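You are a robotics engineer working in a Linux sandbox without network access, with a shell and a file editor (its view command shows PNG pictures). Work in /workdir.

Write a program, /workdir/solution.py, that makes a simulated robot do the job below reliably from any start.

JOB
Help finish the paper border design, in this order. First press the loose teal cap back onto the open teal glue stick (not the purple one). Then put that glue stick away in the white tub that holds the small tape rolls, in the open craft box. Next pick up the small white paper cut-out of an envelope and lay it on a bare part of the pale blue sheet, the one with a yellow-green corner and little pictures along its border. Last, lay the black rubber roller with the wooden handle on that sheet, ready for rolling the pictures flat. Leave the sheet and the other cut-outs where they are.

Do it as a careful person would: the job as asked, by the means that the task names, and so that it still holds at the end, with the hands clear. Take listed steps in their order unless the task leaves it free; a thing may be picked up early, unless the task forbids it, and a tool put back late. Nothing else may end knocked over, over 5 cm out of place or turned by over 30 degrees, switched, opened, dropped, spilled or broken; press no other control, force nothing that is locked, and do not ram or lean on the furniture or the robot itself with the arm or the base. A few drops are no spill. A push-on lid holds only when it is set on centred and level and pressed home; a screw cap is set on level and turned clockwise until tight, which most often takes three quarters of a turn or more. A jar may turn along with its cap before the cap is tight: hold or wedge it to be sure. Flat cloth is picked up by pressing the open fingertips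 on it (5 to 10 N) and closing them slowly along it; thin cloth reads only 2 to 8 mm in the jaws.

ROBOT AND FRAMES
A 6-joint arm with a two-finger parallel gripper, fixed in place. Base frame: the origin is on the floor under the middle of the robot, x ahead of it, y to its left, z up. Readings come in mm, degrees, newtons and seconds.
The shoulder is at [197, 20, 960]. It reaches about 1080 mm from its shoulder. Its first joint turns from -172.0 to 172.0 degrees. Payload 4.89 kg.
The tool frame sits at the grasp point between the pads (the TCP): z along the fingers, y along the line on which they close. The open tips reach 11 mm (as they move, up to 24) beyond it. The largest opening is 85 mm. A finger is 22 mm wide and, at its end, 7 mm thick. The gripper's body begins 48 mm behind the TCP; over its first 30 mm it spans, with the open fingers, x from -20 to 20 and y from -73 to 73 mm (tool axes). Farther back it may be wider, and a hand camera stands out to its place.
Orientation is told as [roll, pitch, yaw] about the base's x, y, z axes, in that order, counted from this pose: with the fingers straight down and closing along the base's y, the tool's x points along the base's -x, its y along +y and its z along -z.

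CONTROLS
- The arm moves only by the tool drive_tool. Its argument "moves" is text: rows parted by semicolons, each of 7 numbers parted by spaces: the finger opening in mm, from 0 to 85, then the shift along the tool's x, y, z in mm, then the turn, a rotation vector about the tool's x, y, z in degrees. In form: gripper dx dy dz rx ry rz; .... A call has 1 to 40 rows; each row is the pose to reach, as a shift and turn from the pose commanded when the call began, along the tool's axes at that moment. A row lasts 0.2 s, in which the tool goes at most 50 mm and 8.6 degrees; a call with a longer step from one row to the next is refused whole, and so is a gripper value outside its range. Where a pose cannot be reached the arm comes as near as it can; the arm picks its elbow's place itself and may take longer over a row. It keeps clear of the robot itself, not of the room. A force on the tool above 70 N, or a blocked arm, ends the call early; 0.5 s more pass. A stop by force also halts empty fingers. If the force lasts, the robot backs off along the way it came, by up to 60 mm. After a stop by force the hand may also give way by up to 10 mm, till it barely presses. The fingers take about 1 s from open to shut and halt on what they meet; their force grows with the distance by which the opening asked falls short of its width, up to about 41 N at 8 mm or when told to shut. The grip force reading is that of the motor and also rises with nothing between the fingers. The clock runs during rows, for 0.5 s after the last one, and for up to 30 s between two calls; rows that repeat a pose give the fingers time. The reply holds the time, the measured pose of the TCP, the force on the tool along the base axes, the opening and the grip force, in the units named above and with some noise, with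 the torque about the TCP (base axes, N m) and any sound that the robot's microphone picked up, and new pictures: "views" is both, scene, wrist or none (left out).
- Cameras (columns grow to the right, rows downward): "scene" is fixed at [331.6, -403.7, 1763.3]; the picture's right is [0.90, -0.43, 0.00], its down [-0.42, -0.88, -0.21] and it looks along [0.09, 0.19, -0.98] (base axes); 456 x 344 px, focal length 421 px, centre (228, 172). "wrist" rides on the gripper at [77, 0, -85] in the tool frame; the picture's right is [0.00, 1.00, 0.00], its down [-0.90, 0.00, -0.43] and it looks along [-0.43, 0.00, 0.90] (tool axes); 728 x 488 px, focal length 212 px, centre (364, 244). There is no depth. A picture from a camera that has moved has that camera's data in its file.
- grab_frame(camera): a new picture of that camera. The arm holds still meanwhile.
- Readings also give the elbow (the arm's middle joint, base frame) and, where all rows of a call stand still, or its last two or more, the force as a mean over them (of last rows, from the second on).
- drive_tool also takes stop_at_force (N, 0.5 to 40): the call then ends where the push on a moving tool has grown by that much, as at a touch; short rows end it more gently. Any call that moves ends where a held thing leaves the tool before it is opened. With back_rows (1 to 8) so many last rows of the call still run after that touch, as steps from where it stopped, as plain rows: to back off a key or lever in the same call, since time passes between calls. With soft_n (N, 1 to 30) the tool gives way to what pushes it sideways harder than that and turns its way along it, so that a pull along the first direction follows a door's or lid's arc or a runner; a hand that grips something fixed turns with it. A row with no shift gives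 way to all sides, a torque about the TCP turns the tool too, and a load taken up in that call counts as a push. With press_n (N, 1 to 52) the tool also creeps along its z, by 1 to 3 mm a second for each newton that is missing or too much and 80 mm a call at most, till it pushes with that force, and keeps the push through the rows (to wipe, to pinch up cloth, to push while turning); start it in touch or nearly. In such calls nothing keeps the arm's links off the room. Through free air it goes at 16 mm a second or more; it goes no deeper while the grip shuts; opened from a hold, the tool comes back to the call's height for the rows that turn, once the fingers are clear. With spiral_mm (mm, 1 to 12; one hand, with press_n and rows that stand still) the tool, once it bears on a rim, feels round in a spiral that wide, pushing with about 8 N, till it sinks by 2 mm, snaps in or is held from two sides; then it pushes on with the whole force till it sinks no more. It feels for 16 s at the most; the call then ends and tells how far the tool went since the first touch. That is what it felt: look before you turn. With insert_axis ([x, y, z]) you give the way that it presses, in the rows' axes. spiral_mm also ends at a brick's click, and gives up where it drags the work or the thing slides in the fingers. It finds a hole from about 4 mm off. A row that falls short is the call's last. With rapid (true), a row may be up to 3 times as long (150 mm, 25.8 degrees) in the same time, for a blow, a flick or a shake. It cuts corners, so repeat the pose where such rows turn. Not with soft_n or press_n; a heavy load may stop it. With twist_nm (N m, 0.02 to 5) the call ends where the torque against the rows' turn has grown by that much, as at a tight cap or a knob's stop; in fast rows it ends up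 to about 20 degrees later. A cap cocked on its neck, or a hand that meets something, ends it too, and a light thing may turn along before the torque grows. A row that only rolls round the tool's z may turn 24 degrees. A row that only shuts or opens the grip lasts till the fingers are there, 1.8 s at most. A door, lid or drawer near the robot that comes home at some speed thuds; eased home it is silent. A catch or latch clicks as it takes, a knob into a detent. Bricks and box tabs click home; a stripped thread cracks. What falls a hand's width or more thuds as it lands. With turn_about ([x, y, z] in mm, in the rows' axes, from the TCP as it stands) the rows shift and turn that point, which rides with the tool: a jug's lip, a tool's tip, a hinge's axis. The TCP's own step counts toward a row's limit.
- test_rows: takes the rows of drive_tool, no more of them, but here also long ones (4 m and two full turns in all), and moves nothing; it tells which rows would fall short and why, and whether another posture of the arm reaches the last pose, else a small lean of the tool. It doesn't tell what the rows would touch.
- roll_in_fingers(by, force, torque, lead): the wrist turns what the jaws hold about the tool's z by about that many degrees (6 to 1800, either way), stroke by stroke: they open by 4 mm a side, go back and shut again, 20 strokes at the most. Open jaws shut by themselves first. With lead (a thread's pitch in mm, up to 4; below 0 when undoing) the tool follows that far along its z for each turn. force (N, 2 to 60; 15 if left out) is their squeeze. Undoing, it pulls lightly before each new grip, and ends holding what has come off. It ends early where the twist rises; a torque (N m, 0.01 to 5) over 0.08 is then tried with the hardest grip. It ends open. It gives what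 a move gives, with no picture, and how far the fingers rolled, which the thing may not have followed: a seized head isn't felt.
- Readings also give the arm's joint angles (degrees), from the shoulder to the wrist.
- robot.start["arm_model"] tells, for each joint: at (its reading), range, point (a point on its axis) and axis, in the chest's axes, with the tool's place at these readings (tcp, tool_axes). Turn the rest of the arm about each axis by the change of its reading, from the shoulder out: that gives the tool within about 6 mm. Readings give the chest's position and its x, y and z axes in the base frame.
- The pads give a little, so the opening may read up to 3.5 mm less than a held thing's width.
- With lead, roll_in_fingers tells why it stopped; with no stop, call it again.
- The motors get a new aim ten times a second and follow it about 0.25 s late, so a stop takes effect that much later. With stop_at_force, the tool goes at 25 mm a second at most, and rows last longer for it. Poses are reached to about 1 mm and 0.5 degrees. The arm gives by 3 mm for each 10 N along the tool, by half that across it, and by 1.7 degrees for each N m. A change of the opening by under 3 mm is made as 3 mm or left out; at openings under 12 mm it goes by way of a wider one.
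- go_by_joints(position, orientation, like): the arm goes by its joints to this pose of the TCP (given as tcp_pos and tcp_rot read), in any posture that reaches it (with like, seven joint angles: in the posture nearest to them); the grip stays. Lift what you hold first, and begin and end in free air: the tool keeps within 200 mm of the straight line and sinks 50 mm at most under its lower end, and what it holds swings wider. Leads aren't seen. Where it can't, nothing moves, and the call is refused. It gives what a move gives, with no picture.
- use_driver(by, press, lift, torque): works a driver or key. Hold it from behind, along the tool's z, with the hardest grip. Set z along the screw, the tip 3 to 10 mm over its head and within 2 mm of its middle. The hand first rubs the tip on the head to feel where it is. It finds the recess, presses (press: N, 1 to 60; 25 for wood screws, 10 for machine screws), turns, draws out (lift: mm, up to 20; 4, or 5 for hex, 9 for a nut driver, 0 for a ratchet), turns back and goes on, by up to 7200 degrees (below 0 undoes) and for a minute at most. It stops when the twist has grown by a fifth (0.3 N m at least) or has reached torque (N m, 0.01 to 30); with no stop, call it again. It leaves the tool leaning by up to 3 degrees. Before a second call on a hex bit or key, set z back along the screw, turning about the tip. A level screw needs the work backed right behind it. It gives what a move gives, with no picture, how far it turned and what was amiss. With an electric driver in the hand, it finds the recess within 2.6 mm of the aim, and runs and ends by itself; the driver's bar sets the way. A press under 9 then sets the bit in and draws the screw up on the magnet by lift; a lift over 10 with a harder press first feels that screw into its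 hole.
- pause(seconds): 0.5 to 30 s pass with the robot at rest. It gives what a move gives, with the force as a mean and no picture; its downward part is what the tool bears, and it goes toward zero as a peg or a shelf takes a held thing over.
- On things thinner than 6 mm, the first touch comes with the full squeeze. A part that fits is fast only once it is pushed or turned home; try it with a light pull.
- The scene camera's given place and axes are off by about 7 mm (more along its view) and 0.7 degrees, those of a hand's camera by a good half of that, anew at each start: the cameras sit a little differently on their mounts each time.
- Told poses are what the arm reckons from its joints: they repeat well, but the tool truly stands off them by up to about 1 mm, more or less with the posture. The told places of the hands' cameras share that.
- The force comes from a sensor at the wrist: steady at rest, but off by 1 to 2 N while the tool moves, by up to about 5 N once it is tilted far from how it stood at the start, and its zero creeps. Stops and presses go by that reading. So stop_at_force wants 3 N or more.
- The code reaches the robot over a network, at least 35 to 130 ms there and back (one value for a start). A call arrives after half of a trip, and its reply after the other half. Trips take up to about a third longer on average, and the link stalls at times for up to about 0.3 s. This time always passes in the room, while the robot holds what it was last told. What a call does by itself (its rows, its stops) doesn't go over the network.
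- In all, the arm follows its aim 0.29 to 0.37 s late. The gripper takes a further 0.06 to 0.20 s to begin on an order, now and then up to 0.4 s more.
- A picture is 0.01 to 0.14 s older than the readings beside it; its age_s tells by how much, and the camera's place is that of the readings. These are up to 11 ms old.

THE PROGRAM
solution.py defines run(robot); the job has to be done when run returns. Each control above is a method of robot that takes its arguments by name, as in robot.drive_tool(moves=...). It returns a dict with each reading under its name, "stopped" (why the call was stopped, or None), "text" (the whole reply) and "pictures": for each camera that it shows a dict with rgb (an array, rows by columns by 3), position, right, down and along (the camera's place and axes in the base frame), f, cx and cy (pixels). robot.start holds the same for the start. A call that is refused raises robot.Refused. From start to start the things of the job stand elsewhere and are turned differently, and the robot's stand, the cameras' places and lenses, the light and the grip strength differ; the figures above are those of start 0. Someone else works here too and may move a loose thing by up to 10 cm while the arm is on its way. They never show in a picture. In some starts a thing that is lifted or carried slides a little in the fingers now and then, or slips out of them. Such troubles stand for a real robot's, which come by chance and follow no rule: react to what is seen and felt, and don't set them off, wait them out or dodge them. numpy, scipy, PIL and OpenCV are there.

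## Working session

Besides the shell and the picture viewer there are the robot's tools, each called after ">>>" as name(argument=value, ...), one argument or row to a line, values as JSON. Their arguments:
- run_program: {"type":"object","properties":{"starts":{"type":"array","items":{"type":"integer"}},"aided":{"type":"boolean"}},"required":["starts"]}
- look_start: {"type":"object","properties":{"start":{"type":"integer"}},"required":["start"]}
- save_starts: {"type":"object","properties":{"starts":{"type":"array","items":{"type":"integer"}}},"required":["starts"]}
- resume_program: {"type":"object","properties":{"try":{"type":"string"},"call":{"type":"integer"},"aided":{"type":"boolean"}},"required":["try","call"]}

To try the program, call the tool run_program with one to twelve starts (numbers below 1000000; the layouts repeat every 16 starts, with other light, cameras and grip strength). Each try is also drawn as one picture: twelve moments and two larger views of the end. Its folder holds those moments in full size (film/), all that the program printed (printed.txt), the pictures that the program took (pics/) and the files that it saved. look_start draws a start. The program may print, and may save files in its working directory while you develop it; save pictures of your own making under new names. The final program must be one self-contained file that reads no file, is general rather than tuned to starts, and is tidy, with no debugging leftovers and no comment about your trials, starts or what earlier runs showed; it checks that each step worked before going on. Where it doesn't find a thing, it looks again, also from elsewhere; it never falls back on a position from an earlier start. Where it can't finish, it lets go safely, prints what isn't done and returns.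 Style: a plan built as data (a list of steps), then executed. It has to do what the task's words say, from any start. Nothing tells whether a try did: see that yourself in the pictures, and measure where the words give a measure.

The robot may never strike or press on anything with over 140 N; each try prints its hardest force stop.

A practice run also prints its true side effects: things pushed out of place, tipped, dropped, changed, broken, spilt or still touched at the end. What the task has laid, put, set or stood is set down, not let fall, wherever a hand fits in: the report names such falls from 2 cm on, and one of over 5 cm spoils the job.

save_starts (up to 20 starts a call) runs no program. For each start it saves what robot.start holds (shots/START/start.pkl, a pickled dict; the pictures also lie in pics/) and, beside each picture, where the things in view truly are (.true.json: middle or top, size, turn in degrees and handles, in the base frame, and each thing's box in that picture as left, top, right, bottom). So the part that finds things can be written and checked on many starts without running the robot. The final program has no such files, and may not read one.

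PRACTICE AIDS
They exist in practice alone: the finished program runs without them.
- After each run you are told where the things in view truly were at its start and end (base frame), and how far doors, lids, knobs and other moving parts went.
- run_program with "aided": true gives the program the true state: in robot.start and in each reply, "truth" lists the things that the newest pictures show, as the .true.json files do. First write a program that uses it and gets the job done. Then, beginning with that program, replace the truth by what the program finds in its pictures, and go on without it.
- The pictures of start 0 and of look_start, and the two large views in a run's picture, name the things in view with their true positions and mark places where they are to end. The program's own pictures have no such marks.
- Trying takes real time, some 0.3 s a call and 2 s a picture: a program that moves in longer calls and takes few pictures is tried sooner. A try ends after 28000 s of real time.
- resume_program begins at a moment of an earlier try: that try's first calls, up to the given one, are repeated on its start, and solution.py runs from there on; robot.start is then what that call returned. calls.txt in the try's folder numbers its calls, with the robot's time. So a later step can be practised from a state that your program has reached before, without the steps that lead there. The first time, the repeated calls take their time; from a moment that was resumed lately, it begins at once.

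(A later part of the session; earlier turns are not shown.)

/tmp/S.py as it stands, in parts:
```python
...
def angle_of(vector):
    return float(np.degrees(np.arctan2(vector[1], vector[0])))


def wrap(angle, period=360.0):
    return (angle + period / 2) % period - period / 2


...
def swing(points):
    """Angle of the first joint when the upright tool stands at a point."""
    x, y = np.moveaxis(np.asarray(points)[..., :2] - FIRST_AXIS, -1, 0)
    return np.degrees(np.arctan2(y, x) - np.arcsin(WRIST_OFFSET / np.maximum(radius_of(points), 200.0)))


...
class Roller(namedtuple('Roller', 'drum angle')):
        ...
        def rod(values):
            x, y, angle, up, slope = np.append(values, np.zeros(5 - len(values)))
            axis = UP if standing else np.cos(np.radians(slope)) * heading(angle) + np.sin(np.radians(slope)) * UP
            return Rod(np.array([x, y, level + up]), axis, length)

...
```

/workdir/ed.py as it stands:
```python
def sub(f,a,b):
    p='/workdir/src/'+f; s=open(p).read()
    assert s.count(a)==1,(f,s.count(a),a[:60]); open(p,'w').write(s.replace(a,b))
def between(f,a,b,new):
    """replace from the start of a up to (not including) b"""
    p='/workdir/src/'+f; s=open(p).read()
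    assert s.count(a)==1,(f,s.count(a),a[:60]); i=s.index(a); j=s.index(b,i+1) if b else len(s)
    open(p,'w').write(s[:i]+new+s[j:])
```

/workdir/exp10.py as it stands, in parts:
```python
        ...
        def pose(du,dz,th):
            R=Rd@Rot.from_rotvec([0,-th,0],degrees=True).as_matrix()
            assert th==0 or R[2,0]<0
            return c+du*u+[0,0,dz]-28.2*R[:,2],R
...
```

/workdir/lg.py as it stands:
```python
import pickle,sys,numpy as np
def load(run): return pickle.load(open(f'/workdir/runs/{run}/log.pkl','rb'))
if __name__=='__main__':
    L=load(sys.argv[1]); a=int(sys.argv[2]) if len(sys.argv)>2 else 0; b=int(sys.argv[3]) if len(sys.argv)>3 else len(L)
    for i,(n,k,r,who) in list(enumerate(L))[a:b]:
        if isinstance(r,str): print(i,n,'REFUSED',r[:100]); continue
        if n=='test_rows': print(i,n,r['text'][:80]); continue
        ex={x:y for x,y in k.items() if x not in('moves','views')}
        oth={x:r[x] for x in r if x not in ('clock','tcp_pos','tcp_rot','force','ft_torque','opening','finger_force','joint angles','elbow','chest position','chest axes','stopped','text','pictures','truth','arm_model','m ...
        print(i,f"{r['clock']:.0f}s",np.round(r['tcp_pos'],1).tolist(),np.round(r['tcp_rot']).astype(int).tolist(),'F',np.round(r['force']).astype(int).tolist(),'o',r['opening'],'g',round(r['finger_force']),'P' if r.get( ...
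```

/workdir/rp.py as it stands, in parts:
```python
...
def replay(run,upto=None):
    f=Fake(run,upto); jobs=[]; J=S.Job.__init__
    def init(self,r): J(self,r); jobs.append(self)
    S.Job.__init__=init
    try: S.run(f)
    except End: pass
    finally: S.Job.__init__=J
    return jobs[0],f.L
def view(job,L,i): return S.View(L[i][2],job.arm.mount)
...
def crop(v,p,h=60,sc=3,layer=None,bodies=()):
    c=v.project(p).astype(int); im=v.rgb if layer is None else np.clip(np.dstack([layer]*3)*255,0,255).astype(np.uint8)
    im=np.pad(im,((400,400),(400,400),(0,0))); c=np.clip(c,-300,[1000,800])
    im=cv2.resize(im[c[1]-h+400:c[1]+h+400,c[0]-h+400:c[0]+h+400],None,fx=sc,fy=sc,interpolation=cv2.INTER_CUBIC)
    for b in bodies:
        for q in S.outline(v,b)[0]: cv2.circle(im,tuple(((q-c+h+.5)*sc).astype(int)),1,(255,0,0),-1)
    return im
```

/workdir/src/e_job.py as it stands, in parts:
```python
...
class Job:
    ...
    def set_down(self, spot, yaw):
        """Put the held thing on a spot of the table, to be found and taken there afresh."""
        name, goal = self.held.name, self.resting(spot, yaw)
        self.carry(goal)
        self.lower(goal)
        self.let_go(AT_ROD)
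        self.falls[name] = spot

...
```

```bash
cd /workdir && ls runs | tail -12; cat runs/034_start3/printed.txt; python3 lg.py 034_start3 | cut -c1-200 | sed -n 12,70p
```

```text
033_start205
033_start206
033_start207
033_start208
033_start209
033_start210
034_start0
034_start1
034_start2
034_start3
034_start4
034_start5
Trouble: the hand presses on something.
Trouble: the fingers met something beside the cap.
Trouble: the fingers met something beside the cap.
Trouble: the cap has slid in the fingers.
ok
11 47s [666.8, -472.5, 793.5] [0, 0, 74] F [0, 0, 0] o 0.0 g 17     calibrate_camera<DEV_RUN
12 50s [667.7, -472.6, 773.8] [0, 0, 74] F [0, 0, 1] o 0.0 g 17  stopped in row 9: the force on the tool changed by {'stop_at_force': 3.0}  feel<calibrate_camera<DEV_RUN
13 51s [667.9, -472.3, 884.2] [0, 0, 74] F [0, 0, -1] o 85.2 g 0     lift<calibrate_camera<DEV_RUN
14 66s [690.4, -387.2, 923.9] [0, 0, -44] F [0, 0, 0] o 85.2 g 0     look<look_about<close_look<locate<locate
15 68s [694.3, -370.1, 924.7] [0, 0, -66] F [0, 0, 0] o 85.2 g 0 P    look<look_about<close_look<locate<locate
16 71s [437.6, -481.2, 924.6] [0, 0, -67] F [0, 0, 0] o 85.2 g 0 P    look<look_about<close_look<locate<locate
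17 77s [922.8, -389.8, 878.8] [-1, -12, -20] F [-1, 0, 0] o 84.8 g 0 P    look<look_about<close_look<locate<locate
18 79s [975.1, -243.5, 877.8] [1, -12, -20] F [0, -1, 0] o 85.2 g 0 P    look<look_about<close_look<locate<locate
19 82s [900.1, -300.6, 815.3] [0, 0, -20] F [0, 0, 0] o 50.1 g 0 P    take_standing<take_cap<DEV_RUN
20 84s [899.2, -299.5, 782.5] [0, 0, -20] F [0, 0, 0] o 50.1 g 0   {'stop_at_force': 4.0}  feel<take_standing<take_cap<DEV_RUN
21 86s [899.2, -299.5, 782.6] [0, 0, -20] F [0, 0, 0] o 25.6 g 21 P    jaws<grip_rod<take_standing<take_cap<DEV
22 93s [527.3, -276.7, 850.0] [0, 0, 98] F [0, 0, 0] o 25.6 g 20     carry<place<DEV_RUN
23 94s [509.1, -255.1, 848.3] [0, 0, 105] F [0, 0, 0] o 25.6 g 20     carry<place<DEV_RUN
24 98s [518.9, -294.9, 792.6] [-1, 54, 105] F [0, 1, 26] o 25.2 g 21     place<DEV_RUN<_run_code
25 103s [647.1, -339.6, 802.8] [0, 1, 105] F [0, 0, 0] o 25.2 g 21     carry<set_down<put_down<<genexpr><back_o
26 105s [645.6, -338.1, 778.1] [0, 0, 105] F [0, 0, 1] o 25.2 g 21  stopped in row 7: the force on the tool changed by {'stop_at_force': 3.0}  feel<lower<set_down<put_down<<genexpr>
27 107s [645.4, -338.1, 778.1] [0, 0, 105] F [0, 0, 0] o 44.5 g 0     jaws<let_go<set_down<put_down<<genexpr><
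28 109s [645.4, -337.9, 823.2] [0, 0, 105] F [0, 0, -1] o 44.5 g 0     let_go<set_down<put_down<<genexpr><back_
29 111s [645.8, -337.7, 984.4] [0, 0, 105] F [0, 0, 0] o 44.5 g 0     clear_hand<<genexpr><back_off<DEV_RUN
30 116s [679.7, -359.7, 943.8] [0, 0, -12] F [0, 0, 0] o 85.2 g 0     look<look_about<close_look<locate<locate
31 118s [694.7, -370.4, 924.6] [0, 0, -67] F [0, 0, 0] o 85.2 g 0 P    look<look_about<close_look<locate<locate
32 121s [437.9, -481.3, 923.5] [0, 0, -67] F [0, 0, 0] o 85.2 g 0 P    look<look_about<close_look<locate<locate
33 125s [671.6, -445.9, 864.5] [0, 0, -30] F [0, 0, 1] o 85.2 g 0 P    look<look_about<close_look<locate<locate
34 128s [752.3, -307.0, 864.6] [0, 0, -30] F [0, 0, 0] o 85.2 g 0 P    look<look_about<close_look<locate<locate
35 131s [647.3, -346.4, 815.6] [0, 0, -30] F [0, 0, 1] o 50.4 g 0 P    take_standing<take_cap<DEV_RUN
36 134s [647.3, -345.5, 785.4] [0, 0, -31] F [0, 0, 1] o 50.4 g 0  stopped in row 8: the force on the tool changed by {'stop_at_force': 4.0}  feel<take_standing<take_cap<DEV_RUN
37 136s [647.3, -345.4, 984.3] [0, 0, -31] F [0, 0, 0] o 50.4 g 0     clear_hand<<genexpr><back_off<DEV_RUN
38 139s [600.3, -224.3, 925.0] [0, 0, 7] F [0, 0, 0] o 85.2 g 0 P    look<look_about<close_look<locate<locate
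39 142s [636.8, -502.2, 923.6] [0, 0, 7] F [0, 0, 0] o 85.2 g 0 P    look<look_about<close_look<locate<locate
40 145s [674.0, -452.8, 864.5] [0, 0, -30] F [0, 0, 0] o 85.2 g 0 P    look<look_about<close_look<locate<locate
41 148s [754.3, -315.7, 865.1] [0, 0, -30] F [0, 0, 0] o 85.2 g 0 P    look<look_about<close_look<locate<locate
42 152s [648.0, -345.5, 816.1] [0, 0, 39] F [0, 0, 0] o 50.4 g 0 P    take_standing<take_cap<DEV_RUN
43 155s [647.2, -346.1, 785.3] [0, 0, 40] F [0, 0, 2] o 50.4 g 0  stopped in row 8: the force on the tool changed by {'stop_at_force': 4.0}  feel<take_standing<take_cap<DEV_RUN
44 157s [646.9, -346.1, 984.7] [0, 0, 40] F [0, 0, 0] o 50.4 g 0     clear_hand<<genexpr><back_off<DEV_RUN
45 159s [646.9, -346.2, 984.6] [0, 0, 40] F [0, 0, 0] o 50.4 g 0     clear_hand<<genexpr><back_off<DEV_RUN
46 162s [600.3, -223.0, 924.6] [0, 0, 7] F [0, 0, 0] o 85.2 g 0 P    look<look_about<close_look<locate<locate
47 165s [636.4, -501.3, 924.9] [0, 0, 7] F [0, 0, 0] o 85.2 g 0 P    look<look_about<close_look<locate<locate
48 168s [673.6, -453.5, 864.6] [0, 0, -30] F [0, 0, 0] o 85.2 g 0 P    look<look_about<close_look<locate<locate
49 170s [754.7, -315.9, 864.4] [0, 0, -30] F [0, 0, 0] o 85.2 g 0 P    look<look_about<close_look<locate<locate
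50 175s [647.7, -345.2, 815.4] [0, 0, -70] F [0, 0, 0] o 50.4 g 0 P    take_standing<take_cap<DEV_RUN
51 177s [647.6, -345.5, 782.7] [0, 0, -70] F [0, 0, 0] o 50.4 g 0   {'stop_at_force': 4.0}  feel<take_standing<take_cap<DEV_RUN
52 179s [647.6, -345.4, 782.7] [0, 0, -70] F [0, 0, 0] o 25.6 g 21 P    jaws<grip_rod<take_standing<take_cap<DEV
53 184s [596.8, -317.7, 896.7] [0, 0, 45] F [0, 0, 0] o 25.6 g 21 P    see_neck<set_cap_on<DEV_RUN
54 186s [596.9, -317.7, 906.7] [0, 0, 45] F [0, 1, 0] o 25.6 g 21     lift<put_down<<genexpr><back_off<DEV_RUN
55 189s [647.5, -336.5, 812.5] [0, 0, 45] F [-1, 0, 0] o 25.6 g 21     carry<set_down<put_down<<genexpr><back_o
56 191s [647.5, -336.7, 788.5] [0, 0, 45] F [0, 0, 1] o 25.6 g 21  stopped in row 8: the force on the tool changed by {'stop_at_force': 3.0}  feel<lower<set_down<put_down<<genexpr>
57 193s [647.5, -336.8, 788.9] [0, 0, 45] F [0, 0, 1] o 43.9 g 0     jaws<let_go<set_down<put_down<<genexpr><
58 194s [646.7, -335.9, 833.2] [0, 0, 45] F [0, 0, -1] o 43.9 g 0     let_go<set_down<put_down<<genexpr><back_
59 197s [647.1, -336.0, 984.9] [0, 0, 45] F [0, 0, 0] o 43.9 g 0     clear_hand<<genexpr><back_off<DEV_RUN
60 200s [599.8, -224.0, 924.3] [0, 0, 8] F [0, 0, 0] o 85.2 g 0 P    look<look_about<close_look<locate<locate
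61 203s [635.6, -501.3, 923.3] [0, 0, 8] F [0, 1, 0] o 85.2 g 0 P    look<look_about<close_look<locate<locate
62 206s [674.5, -444.8, 865.3] [0, 0, -30] F [0, 0, 0] o 85.2 g 0 P    look<look_about<close_look<locate<locate
63 208s [754.6, -305.3, 864.5] [0, 0, -30] F [0, 0, 0] o 85.2 g 0 P    look<look_about<close_look<locate<locate
64 213s [649.5, -340.7, 823.2] [0, 0, -82] F [0, 0, 0] o 40.0 g 0 P    take_across<take_lying<bring_to_open<fin
65 216s [650.1, -340.2, 776.9] [0, 0, -82] F [0, 0, 0] o 40.0 g 0   {'stop_at_force': 3.0}  feel<take_across<take_lying<bring_to_ope
66 218s [650.0, -340.2, 777.0] [0, 0, -82] F [0, 0, 1] o 25.2 g 21 P    jaws<grip_rod<take_across<take_lying<bri
67 222s [740.9, -417.5, 806.5] [0, -12, -132] F [0, 1, 0] o 25.2 g 21     carry<set_down<bring_to_open<find_uprigh
68 224s [741.3, -418.7, 776.3] [0, -12, -132] F [0, 0, 2] o 25.2 g 21  stopped in row 9: the force on the tool changed by {'stop_at_force': 3.0}  feel<lower<set_down<bring_to_open<find_u
69 226s [741.2, -418.5, 776.3] [0, -12, -132] F [0, 0, 0] o 43.9 g 0     jaws<let_go<set_down<bring_to_open<find_
```

```bash
cd /workdir && sed -n 243,520p src/e_job.py
```

```text
        """Grip a lying or leaning cap or stick from above; if the fingers have no room, shift it for the next try.

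        To keep clear of tall things the hand may lean, take a stick off its middle, or take the cap by its ends.
        """
        yaw = swing(rod.centre) + wrap(angle_of(rod.axis) - swing(rod.centre), 180.0)
        shifts, turns = ((0.0,), (0, 180, -180, 90, -90)) if name == 'cap' else ((0.0, 24.0, -24.0), (0, 180, -180))
        grasps = [self.arm.upright(TIPS - (4.5 if pitch else 10.0) * UP, rod.centre + by * rod.axis, yaw + turn, pitch)
                  for pitch, by, turn in itertools.product((0.0, -25.0, 25.0), shifts, turns)
                  if wrist_allows(yaw + turn, rod.centre)]
        tall = self.chart.distance(self.tall_things(self.chart))
        grasp = max(grasps, key=lambda grasp: min(hand_room(self.chart, tall, [grasp], WHOLE_HAND), 3.0))
        slope = np.degrees(np.arcsin(rod.axis[2])) * np.round(rod.axis @ heading(grasp.angles[2]))
        try:
            self.take_across(name, rod, grasp, grasp.angles + [0.0, slope, 0.0])
        except Snag:
            self.drag_free(rod, yaw)
            raise

    def drag_free(self, rod, yaw):
        """Set the nearly shut fingertips astride a lying rod and drag it sideways, toward the more open side."""
        arm, bulky = self.arm, self.ground().bulky
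        sides = sorted((heading(yaw + 90), heading(yaw - 90)),
                       key=lambda side: self.chart.grid.read(bulky, rod.centre + 30.0 * side)[0], reverse=True)
        side = sides[self.snags % 3 == 0]
        pose = arm.upright(TIPS, rod.centre + (ROD_RADIUS - 2.0) * UP, yaw)
        arm.travel(pose.shifted(40.0 * UP), pose.position[2] + 40.0, grip=12.0, step=15.0)
        arm.jaws(12.0)
        if arm.feel(pose.shifted(-6.0 * UP), 3.0, 3.0) and arm.pose.position[2] < pose.position[2] + 6.0:
            arm.follow([arm.pose.shifted(28.0 * side)], step=3.0, press_n=3.0, stop_at_force=10.0)
        arm.lift(40.0, step=10.0)

    def take_aslant(self, name, rod):
        """Grip a standing stick from one side, draw it back and swing the hand over until the stick is level."""
        yaw = self.roomy_yaw(rod.centre, swing(rod.centre) + 90.0, 60.0)
        self.take_across(name, rod, Pose.placing(TIPS - 6.0 * UP, rod.centre, [0.0, 60.0, yaw]), [0.0, -30.0, yaw])
        spot = rod.centre + 50.0 * (heading(yaw) + UP)
        self.arm.follow([self.holding(rod.centre + 10.0 * UP, yaw, 90.0)]
                        + [self.holding(spot, yaw, tilt) for tilt in np.linspace(90.0, 0.0, 13)], step=18.0)
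        self.check_grip()

    def holding(self, target, yaw, tilt=0.0):
        """The pose at which the noted point of the held thing is at `target`."""
        return Pose.placing(self.held.point, target, [self.held.angles[0], self.held.angles[1] + tilt, yaw])

    def resting(self, spot, yaw):
        """The pose at which the held thing rests on a spot."""
        pose = self.holding(spot, np.clip(yaw, swing(spot) - WRIST_RANGE, swing(spot) + WRIST_RANGE))
        return pose.shifted((spot[2] - pose.outer(self.held.body)[:, 2].min()) * UP)

    def carry(self, goal, **options):
        """Lift the held thing and bring it low over the table until it is above its place at the pose `goal`."""
        arm = self.arm
        way = [arm.raised(pose, 0.0) for pose in self.ground().route(arm.pose, goal, self.held.body)]
        arm.follow(arm.between(way[:1], 15.0, 8.0) + way[1:], **options)
        self.check_grip()

    def lower(self, goal):
        """Lower the held thing until it touches; give how far above the pose `goal` that was."""
        self.arm.feel(goal.shifted(-7.0 * UP), 3.0)
        self.check_grip()
        return self.arm.pose.position[2] - goal.position[2]

    def let_go(self, opening):
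        arm = self.arm
        arm.jaws(self.held.width + 4.0, opening)
        self.falls.pop(self.held.name, None)
        self.held = None
        arm.follow([arm.raised(arm.pose.shifted(-45.0 * arm.pose.axes[:, 2]), 0.0)], step=15.0)

    def set_down(self, spot, yaw):
        """Put the held thing on a spot of the table, to be found and taken there afresh."""
        name, goal = self.held.name, self.resting(spot, yaw)
        self.carry(goal)
        self.lower(goal)
        self.let_go(AT_ROD)
        self.falls[name] = spot

    def bring_to_open(self, name, rod):
        """Move a fallen cap or stick to where the hand has room to swing, and lay it across the arm."""
        if rod.standing:
            self.take_standing(name, rod, 17.0)
        else:
            self.take_lying(name, rod)
        spot = self.bare_spot(rod.centre, 35.0, 190.0)
        turn = 0.0 if rod.standing else wrap(swing(spot) + 90.0 - angle_of(rod.axis), 180.0)
        self.set_down(spot, self.arm.pose.angles[2] + turn)

    def tip_over(self, name, rod):
        """Give a fallen cap or stick a quarter turn toward standing the right way up, swinging the hand sideways."""
        arm, across = self.arm, swing(rod.centre) + 90.0
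        foot_side = across if rod.standing else angle_of(-rod.axis)
        yaw = across + wrap(foot_side - across, 180.0)
        pitches = np.linspace(-40.0, 50.0, 13)[::1 if abs(wrap(foot_side - yaw)) < 90.0 else -1]

        def hand(height, pitch):
            return Pose.placing(TIPS - 4.5 * UP, at_height(rod.centre, self.z + height), [0.0, pitch, yaw])

        heights = (rod.length / 2, ROD_RADIUS)[::1 if rod.standing else -1]
        grasp, goal = hand(heights[0], pitches[0]), hand(heights[1], pitches[-1])
        turn = [hand(rod.length / 2 + 16.0, pitch) for pitch in pitches]
        if not arm.can_follow(arm.route(grasp, self.z + 150.0) + turn + [goal]):
            raise Trouble(f'the arm cannot turn the {name} where it lies')
        self.take_across(name, rod, grasp, goal.angles)
        arm.follow(turn, step=12.0)
        self.lower(goal)
        self.let_go(AT_ROD)
        self.falls[name] = at_height(rod.centre, self.z)
        self.clear_hand()

    def find_upright(self, name, length, other=None):
        """Find the cap or the open stick; if it has fallen, stand it the right way up where the hand has room."""
        for _ in range(7):
            rod = self.locate_rod(name, length, other)
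            if rod.axis[2] > 0.7 and not self.cramped(rod):
                return rod
            in_open = apart(self.bare_spot(rod.centre, 0.0, 170.0), rod.centre) < 25.0
            if in_open and abs(rod.axis @ heading(swing(rod.centre))) < 0.35:
                self.tip_over(name, rod)
            else:
                self.bring_to_open(name, rod)
        raise Trouble(f'the {name} does not come to stand')

    # ------------------------------------------------------------ the cap

    def find_open_stick(self):
        stick = self.places.get('glue stick')
        if stick and not self.cap_is_on and 'cap' in self.falls and apart(self.falls['cap'], stick.centre) < 40.0:
            top = circle(at_height(stick.centre, self.z + CAPPED_HEIGHT + 4.0), 5.0)[None]
            views = self.look_about(stick.centre, 260.0, 140.0)
            self.cap_is_on = min(view.sample(view.teal, top).mean() for view in views) > 0.5
        if not self.cap_is_on:
            self.find_upright('glue stick', STICK_HEIGHT)

    def take_cap(self):
        if not self.cap_is_on:
            self.take_standing('cap', self.find_upright('cap', CAP_HEIGHT, self.places['glue stick']), 19.0)

    def see_neck(self):
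        """Bring the cap beside the open stick; give the middle of its top, seen from above, and the hand's yaw."""
        arm = self.arm
        for _ in range(4):
            stick = self.places['glue stick']
            neck = at_height(stick.centre, self.z + STICK_HEIGHT)
            yaw = self.roomy_yaw(neck, wrap(self.table.edge.angle + 180.0))
            pose = arm.upright(CAMERA + 152.0 * UP, neck, yaw)
            if apart(pose.position, arm.pose.position) > 90.0:
                self.carry(pose)
            arm.travel(pose, pose.position[2], step=25.0, look=True)
            self.check_grip()
            found = centre_of_neck(arm.view, neck)
            if found is None:
                raise Trouble('the glue stick has been moved')
            self.places['glue stick'] = stick._replace(centre=at_height(found, stick.centre[2]))
            if apart(found, neck) < 5.0:
                return found, yaw
        raise Trouble("the glue stick's top cannot be made out")

    def cap_has_slid(self):
        """Whether the last picture shows the cap's ends elsewhere than when it was gripped."""
        offsets = end_offsets(self.arm.view, self.arm.pose.outer(self.held.body))
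        return np.abs(offsets - self.held.offsets).max() > 1.6

    def set_cap_on(self):
        """Hook the tilted cap over the stick's neck and level it as it sinks."""
        if self.cap_is_on:
            return
        arm = self.arm
        entry = [(3.5, 4.0, 16), (3.5, 0.8, 16), (3.5, 0.8, 16), (1.0, 0.8, 16), (-2.0, 0.8, 16), (-2.0, 0.0, 13),
                 (-2.0, -0.7, 10), (-2.0, -1.5, 7), (-2.0, -2.5, 4), (-1.5, -4.0, 1), (0.0, -6.0, 0), (0.0, -8.0, 0)]
        for ahead, aside in ((0, 0), (0, 0), (0, 1.3), (0, -1.3), (1.3, 0), (-1.3, 0)):
            neck, yaw = self.see_neck()
            if self.cap_has_slid():
                raise Trouble('the cap has slid in the fingers')
            neck = neck + ahead * heading(yaw) + aside * heading(yaw + 90)

            def tilted(back, up, tilt):
                return self.holding(neck - back * heading(yaw) + up * UP, yaw, -tilt)

            arm.follow([tilted(3.5, 32.0, 16), tilted(3.5, 9.0, 16)], step=25.0)
            arm.follow([tilted(3.5, 8.0, 16)])
            arm.follow([tilted(*waypoint) for waypoint in entry], stop_at_force=4.0)
            self.check_grip()
            if arm.pose.outer(self.held.point)[2] < neck[2] - 5.5:
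                arm.heard = ''
                arm.feel(tilted(0.0, -17.0, 0), 12.0, 2.0)
                self.cap_is_on = True
                return self.let_go(AT_ROD)
            arm.lift(20.0, step=5.0)
        raise Trouble('the cap does not go onto the neck')

    def press_cap(self):
        """Press on the cap's top with the shut fingertips until it snaps home."""
        arm = self.arm
        top = at_height(self.places['glue stick'].centre, self.z + CAPPED_HEIGHT)
        pose = arm.upright(TIPS, top, arm.pose.angles[2])

        def excess():
            """By how much the cap's top stands higher than that of a capped stick."""
            if not arm.feel(pose.shifted(-5.0 * UP), 3.0, 2.0):
                self.cap_is_on, self.falls['cap'] = False, top
                raise Trouble('the cap is not on the stick')
            return arm.pose.position[2] - pose.position[2]

        arm.travel(pose.shifted(22.0 * UP), pose.position[2] + 22.0, grip=0.0)
        arm.jaws(0.0)
        if excess() > 8.5:
            cap, self.cap_is_on = Rod(arm.pose.outer(TIPS) - CAP_HEIGHT / 2 * UP, UP, CAP_HEIGHT), False
            arm.lift(20.0, step=10.0)
            self.take_standing('cap', cap, 17.0)
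            raise Trouble('the cap sits askew on the neck')
        for force in (15.0, 28.0, 40.0, 52.0):
            if 'snap' not in arm.heard:
                arm.press(force)
        arm.lift(25.0, step=4.0)
        if 'snap' not in arm.heard and excess() > 1.2:
            raise Trouble('the cap has not snapped home')
        arm.lift(20.0)
        self.falls.clear()
        self.places['glue stick'] = Rod(top - CAPPED_HEIGHT / 2 * UP, UP, CAPPED_HEIGHT)

    # ------------------------------------------------------------ the tub

    def find_tub(self):
        def guess():
            return find_rings(self.views, self.chart.grid, self.z, 'navy', 1.0, 0.05, 3)

        def close_look(point):
            view = self.arm.look(at_height(point, self.z), 250.0, outward(point), over=self.z + 165.0,
                                 grip=None if self.held else WIDE)
            return find_tub([view], point, self.z)

        if 'tub' not in self.places:
            self.locate('tub', guess, close_look)

    def take_stick(self):
        """Take the capped stick, unless it has come to lie in the tub where the fingers do not fit."""
        stick = self.locate_rod('glue stick', CAPPED_HEIGHT)
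        try:
            (self.take_aslant if stick.standing else self.take_lying)('glue stick', stick)
        except Trouble:
            if self.held or not self.places['tub'].holds(stick.centre):
                raise
            self.places['glue stick'] = stick
            self.clear_hand()

    def put_in_tub(self):
        """Lay the stick along the tub, on the tape rolls."""
        if not self.held:
            return
        tub, yaw = self.places['tub'], self.arm.pose.angles[2]
        yaws = [yaw + wrap(tub.angle - yaw, 180.0) + turn for turn in (0.0, -180.0, 180.0)]
        goal = self.resting(tub.centre, max(yaws, key=lambda yaw: wrist_allows(yaw, tub.centre)))
        self.carry(goal, step=25.0)
        if self.lower(goal) > ROLL_TOP + 2.0:
            del self.places['tub']
            raise Trouble('the glue stick met something above the tape rolls')
        centre = self.arm.pose.outer(self.held.point)
        self.let_go(36.0)
        self.places['glue stick'] = Rod(centre, heading(tub.angle), CAPPED_HEIGHT)

    def check_stick(self):
        stick = self.places['glue stick']
        view = self.arm.look(stick.centre, 215.0, self.arm.pose.angles[2], grip=WIDE)
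        if share_within(view, 'teal', stick.body()) < 0.3:
            self.falls['glue stick'] = stick.centre
            if not self.places['tub'].holds(self.locate_rod('glue stick', CAPPED_HEIGHT).centre):
                raise Trouble('the glue stick is not in the tub')

    # ------------------------------------------------------------ the envelope

    def find_sheet(self):
        """Find the sheet's bare part, and a spot on it for the envelope that leaves room for the roller."""
        if self.sheet:
            return
        for attempt in range(3):
            if attempt:
                self.survey()
            seen = Chart(self.views, self.table, self.z)
```

```bash
cd /workdir && cat rp.py | head -60; ls runs/034_start3/pics | head -50
```

```text
"""replay a recorded run through the current code; raises End at call `upto`"""
from dev import *
import lg
class End(BaseException): pass
class Fake:
    class Refused(Exception): pass
    def __init__(s,run,upto=None): s.L=lg.load(run); s.start=s.L[0][2]; s.i=0; s.upto=upto or len(s.L)-1
    def __getattr__(s,n):
        def f(**k):
            if s.i>=s.upto: raise End()
            s.i+=1; m,kk,r,_=s.L[s.i]
            if m!=n: print('DIVERGED',s.i,m,n); raise End()
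            if isinstance(r,str): raise s.Refused(r)
            return r
        return f
def replay(run,upto=None):
    f=Fake(run,upto); jobs=[]; J=S.Job.__init__
    def init(self,r): J(self,r); jobs.append(self)
    S.Job.__init__=init
    try: S.run(f)
    except End: pass
    finally: S.Job.__init__=J
    return jobs[0],f.L
def view(job,L,i): return S.View(L[i][2],job.arm.mount)
def pics(L,who): return [i for i,(n,k,r,w) in enumerate(L) if who in w and isinstance(r,dict) and r.get('pictures',{}).get('wrist')]
def crop(v,p,h=60,sc=3,layer=None,bodies=()):
    c=v.project(p).astype(int); im=v.rgb if layer is None else np.clip(np.dstack([layer]*3)*255,0,255).astype(np.uint8)
    im=np.pad(im,((400,400),(400,400),(0,0))); c=np.clip(c,-300,[1000,800])
    im=cv2.resize(im[c[1]-h+400:c[1]+h+400,c[0]-h+400:c[0]+h+400],None,fx=sc,fy=sc,interpolation=cv2.INTER_CUBIC)
    for b in bodies:
        for q in S.outline(v,b)[0]: cv2.circle(im,tuple(((q-c+h+.5)*sc).astype(int)),1,(255,0,0),-1)
    return im
000_scene.json
000_scene.png
000_wrist.json
000_wrist.png
001_wrist.json
001_wrist.png
002_wrist.json
002_wrist.png
003_wrist.json
003_wrist.png
005_wrist.json
005_wrist.png
006_wrist.json
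006_wrist.png
008_wrist.json
008_wrist.png
011_wrist.json
011_wrist.png
012_wrist.json
012_wrist.png
014_wrist.json
014_wrist.png
021_wrist.json
021_wrist.png
022_wrist.json
022_wrist.png
023_wrist.json
023_wrist.png
025_wrist.json
025_wrist.png
026_wrist.json
026_wrist.png
029_wrist.json
029_wrist.png
043_wrist.json
043_wrist.png
045_wrist.json
045_wrist.png
046_wrist.json
046_wrist.png
048_wrist.json
048_wrist.png
049_wrist.json
049_wrist.png
053_wrist.json
053_wrist.png
054_wrist.json
054_wrist.png
056_wrist.json
056_wrist.png
```

```bash
cd /workdir && cat runs/034_start4/printed.txt; python3 lg.py 034_start4 | cut -c1-200 | sed -n 20,64p
```

```text
LEFT [ 535. -488.  749.] -56 -25.0 call 26
Trouble: a move ended early: out of reach.
ok
19 80s [900.5, -349.8, 814.4] [0, -1, -22] F [0, 0, 0] o 50.5 g 0 P    take_standing<take_cap<DEV_RUN
20 82s [899.4, -348.3, 781.9] [0, 0, -22] F [0, 0, 0] o 50.5 g 0   {'stop_at_force': 4.0}  feel<take_standing<take_cap<DEV_RUN
21 84s [899.4, -348.3, 781.9] [0, 0, -22] F [0, 0, 0] o 25.5 g 37 P    jaws<grip_rod<take_standing<take_cap<DEV
22 90s [698.0, -464.1, 811.1] [0, 0, -139] F [0, 0, 0] o 25.5 g 37     carry<place<DEV_RUN
23 93s [574.6, -547.0, 811.6] [0, 0, 138] F [0, 0, 0] o 25.5 g 37     carry<place<DEV_RUN
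24 96s [545.8, -497.3, 803.4] [0, -25, 138] F [0, 1, -2] o 25.5 g 38     place<DEV_RUN<_run_code
25 98s [545.8, -497.3, 803.4] [0, -25, 138] F [0, 1, -1] o 40.3 g 0     jaws<place<DEV_RUN<_run_code
26 100s [567.5, -529.9, 828.1] [0, -25, 138] F [0, 2, -2] o 40.3 g 0     place<DEV_RUN<_run_code
27 103s [568.6, -530.4, 983.5] [0, 0, 138] F [0, 0, 0] o 40.3 g 0     clear_hand<<genexpr><back_off<DEV_RUN
28 108s [464.5, -525.6, 983.1] [0, 0, -108] F [0, 0, 0] o 85.3 g 0     look<look_about<close_look<locate<locate
29 110s [428.6, -525.2, 924.1] [0, 0, -71] F [0, 0, 0] o 85.3 g 0 P    look<look_about<close_look<locate<locate
30 113s [693.5, -430.5, 924.0] [0, 0, -71] F [0, 0, 0] o 85.3 g 0 P    look<look_about<close_look<locate<locate
31 116s [645.7, -487.9, 863.8] [0, 0, -46] F [0, 0, 0] o 85.3 g 0 P    look<look_about<close_look<locate<locate
32 118s [531.3, -599.9, 863.6] [0, 0, -46] F [0, 0, 0] o 85.3 g 0 P    look<look_about<close_look<locate<locate
33 124s [536.1, -533.4, 883.4] [0, -12, -151] F [-1, 0, -1] o 49.9 g 0     take_standing<bring_to_open<find_upright
34 127s [539.7, -490.0, 813.5] [0, -20, 139] F [0, 1, -2] o 49.9 g 0 P    take_standing<bring_to_open<find_upright
35 130s [540.0, -491.0, 782.3] [0, -20, 139] F [0, 1, -2] o 49.9 g 0   {'stop_at_force': 4.0}  feel<take_standing<bring_to_open<find_up
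36 132s [540.2, -491.3, 782.5] [0, -20, 139] F [0, 1, -1] o 25.5 g 38 P    jaws<grip_rod<take_standing<bring_to_ope
37 135s [693.2, -509.2, 812.8] [0, -20, 147] F [0, 1, -2] o 25.5 g 38     carry<set_down<bring_to_open<find_uprigh
38 137s [710.9, -524.7, 783.0] [1, -20, 147] F [0, 1, -1] o 25.5 g 38   {'stop_at_force': 3.0} {'out of reach, approached as far as the arm can': 'row 9 (row 9: joint 3 at its end (1 is feel<lower<set
39 139s [681.6, -516.2, 812.3] [0, -20, 147] F [0, 1, -2] o 25.5 g 38     carry<set_down<put_down<<genexpr><back_o
40 142s [681.7, -516.0, 782.1] [0, -20, 146] F [0, 1, -1] o 25.5 g 38  stopped in row 9: the force on the tool changed by {'stop_at_force': 3.0}  feel<lower<set_down<put_down<<genexpr>
41 144s [681.7, -516.0, 782.0] [0, -20, 146] F [0, 1, -2] o 44.4 g 0     jaws<let_go<set_down<put_down<<genexpr><
42 145s [685.5, -516.5, 824.2] [0, -20, 146] F [0, 1, -2] o 44.4 g 0     let_go<set_down<put_down<<genexpr><back_
43 148s [654.5, -491.6, 983.7] [0, 0, 146] F [0, 0, 0] o 44.4 g 0     clear_hand<<genexpr><back_off<DEV_RUN
44 153s [687.2, -441.0, 933.4] [0, 0, -94] F [0, 0, 0] o 85.3 g 0     look<look_about<close_look<locate<locate
45 154s [693.1, -431.6, 924.2] [0, 0, -70] F [-1, 0, 1] o 85.3 g 0 P    look<look_about<close_look<locate<locate
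46 157s [429.5, -524.9, 922.7] [0, 0, -71] F [0, 0, 0] o 85.3 g 0 P    look<look_about<close_look<locate<locate
47 161s [683.5, -620.2, 864.0] [0, 0, -40] F [0, 0, 0] o 85.3 g 0 P    look<look_about<close_look<locate<locate
48 164s [785.4, -497.6, 863.4] [0, 0, -40] F [0, -1, 0] o 85.3 g 0 P    look<look_about<close_look<locate<locate
49 167s [673.7, -510.7, 814.8] [0, 0, -40] F [0, 0, 0] o 50.5 g 0 P    take_standing<take_cap<DEV_RUN
50 169s [673.7, -510.2, 782.1] [0, 0, -40] F [-1, 0, 0] o 50.5 g 0   {'stop_at_force': 4.0}  feel<take_standing<take_cap<DEV_RUN
51 172s [673.6, -510.2, 782.2] [0, 0, -40] F [0, -1, 1] o 26.1 g 38 P    jaws<grip_rod<take_standing<take_cap<DEV
52 177s [567.4, -336.1, 848.5] [0, 0, 65] F [0, 0, 0] o 26.1 g 38     carry<see_neck<set_cap_on<DEV_RUN
53 179s [567.4, -335.9, 896.0] [0, 0, 65] F [0, 0, 0] o 26.1 g 38 P    see_neck<set_cap_on<DEV_RUN
54 181s [530.8, -417.0, 869.6] [0, -16, 65] F [0, 0, 0] o 26.1 g 38     set_cap_on<DEV_RUN<_run_code
55 182s [530.2, -416.5, 868.5] [0, -16, 65] F [0, 0, 1] o 26.1 g 37     set_cap_on<DEV_RUN<_run_code
56 185s [535.6, -405.4, 855.0] [0, 0, 65] F [0, -1, 0] o 26.1 g 38   {'stop_at_force': 4.0}  set_cap_on<DEV_RUN<_run_code
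57 187s [535.9, -405.8, 851.8] [0, 0, 65] F [0, 0, 1] o 26.1 g 38  stopped in row 6: the force on the tool changed by {'stop_at_force': 12.0}  feel<set_cap_on<DEV_RUN
58 189s [535.9, -405.8, 851.6] [0, 0, 65] F [0, 0, 0] o 43.5 g 0     jaws<let_go<set_cap_on<DEV_RUN
59 190s [535.7, -406.1, 896.3] [0, 0, 65] F [-1, 0, 0] o 43.5 g 0     let_go<set_cap_on<DEV_RUN
60 193s [534.8, -405.8, 891.0] [0, 0, 65] F [0, 0, 0] o 0.0 g 30     press_cap<DEV_RUN
61 194s [534.8, -405.8, 891.1] [0, 0, 65] F [0, 0, 1] o 0.0 g 30     jaws<press_cap<DEV_RUN<_run_code
62 197s [535.9, -405.4, 870.8] [0, 0, 65] F [0, 0, 1] o 0.0 g 28  stopped in row 13: the force on the tool changed b {'stop_at_force': 3.0}  feel<excess<press_cap<DEV_RUN
63 199s [536.0, -405.5, 870.0] [0, 0, 65] F [-1, 0, 14] o 0.0 g 28   {'press_n': 15.0}  press<press_cap<DEV_RUN<_run_code
```

```bash
cd /workdir && cat > e2.py <<'E'
from rp import *
job,L=replay('034_start3',14)
ims=[]
for i in (33,34,35,42,50,52,62,63):
    v=view(job,L,i); ims.append(crop(v,np.array([647.,-343.,762.]),50,3))
im=np.vstack([np.hstack(ims[:4]),np.hstack(ims[4:])])
cv2.imwrite('v/a.png',im[...,::-1])
E
python3 e2.py
```

```text
Done: look over the table.
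```

View /workdir/v/a.png

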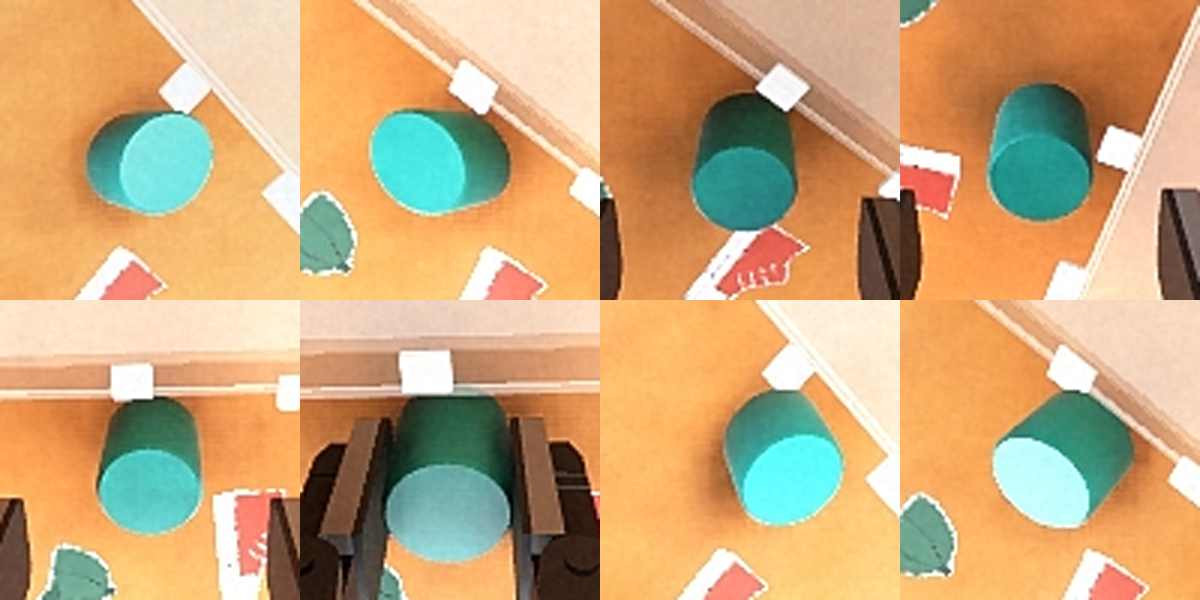

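```bash
cd /workdir && cat > e1.py <<'E'
from ed import *
sub('e_job.py',"""        turn = 0.0 if rod.standing else wrap(swing(spot) + 90.0 - angle_of(rod.axis), 180.0)
        self.set_down(spot, self.arm.pose.angles[2] + turn)
""","""        yaw = self.arm.pose.angles[2]
        self.set_down(spot, yaw + wrap(swing(spot) + 90.0 - (yaw if rod.standing else angle_of(rod.axis)), 180.0))
""")
E
python3 e1.py; cat dev_drop.py; cat build.py; python3 build.py dev_drop.py
```

```text
# forced drops: open the fingers for a moment while something is carried
import inspect as _i
BUDGET={'cap':2,'glue stick':2,'roller':2}; RATE={'cap':1/28,'glue stick':1/14,'roller':1/24}
class _Drop:
    def __init__(s,r):
        s.r=r; s.start=r.start; s.Refused=r.Refused; s.left=dict(BUDGET)
        s.rng=np.random.default_rng(int(abs(r.start['pictures']['scene']['position'][0])*1000)+SEED)
    def __getattr__(s,n): return getattr(s.r,n)
    def drive_tool(s,**k):
        st=_i.stack(0); job=next((f.frame.f_locals['self'] for f in st if isinstance(f.frame.f_locals.get('self'),Job)),None)
        fs=[f.function for f in st]; rows=k['moves'].split('; ')
        if job and job.held and s.left.get(job.held.name) and 'follow' in fs and 'stop_at_force' not in k and 'let_go' not in fs:
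            n=int(s.rng.geometric(RATE[job.held.name]))
            if 1<n<len(rows):
                s.left[job.held.name]-=1
                rows=(rows+rows[-1:]*5)[:min(n+4,40)]
                for j in range(n-1,len(rows)): rows[j]='42 '+rows[j].split(' ',1)[1]
                r=s.r.drive_tool(moves='; '.join(rows),views='none'); print('DROP',job.held.name,[f for f in fs[2:6]],np.round(r['tcp_pos']),'call',len(s.r.log))
                s.r.drive_tool(moves='42 0 0 0 0 0 0; 42 0 0 0 0 0 0; 42 0 0 0 0 0 0',views='none')
                r=dict(s.r.drive_tool(moves='42 0 0 -5 0 0 0',views='none')); r['stopped']='the held thing left the tool'; r['opening']=10.0
                return r
        return s.r.drive_tool(**k)
SEED=1
_real=run
def DEV_RUN(robot): _real(_Drop(robot))
import glob,sys
final='final' in sys.argv
fs=sorted(glob.glob('/workdir/src/[a-y]_*.py'))
src='\n\n'.join(open(f).read() for f in fs)
if final: src=''.join(l for l in src.splitlines(True) if 'DEBUG' not in l)
else:
    for a in sys.argv[1:]: src+='\n'+open(a).read()
    src+='\n'+open('/workdir/src/z_dev.py').read()
compile(src,'solution.py','exec'); open('/workdir/solution.py','w').write(src); print(len(src.splitlines()),'lines')
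2145 lines
```

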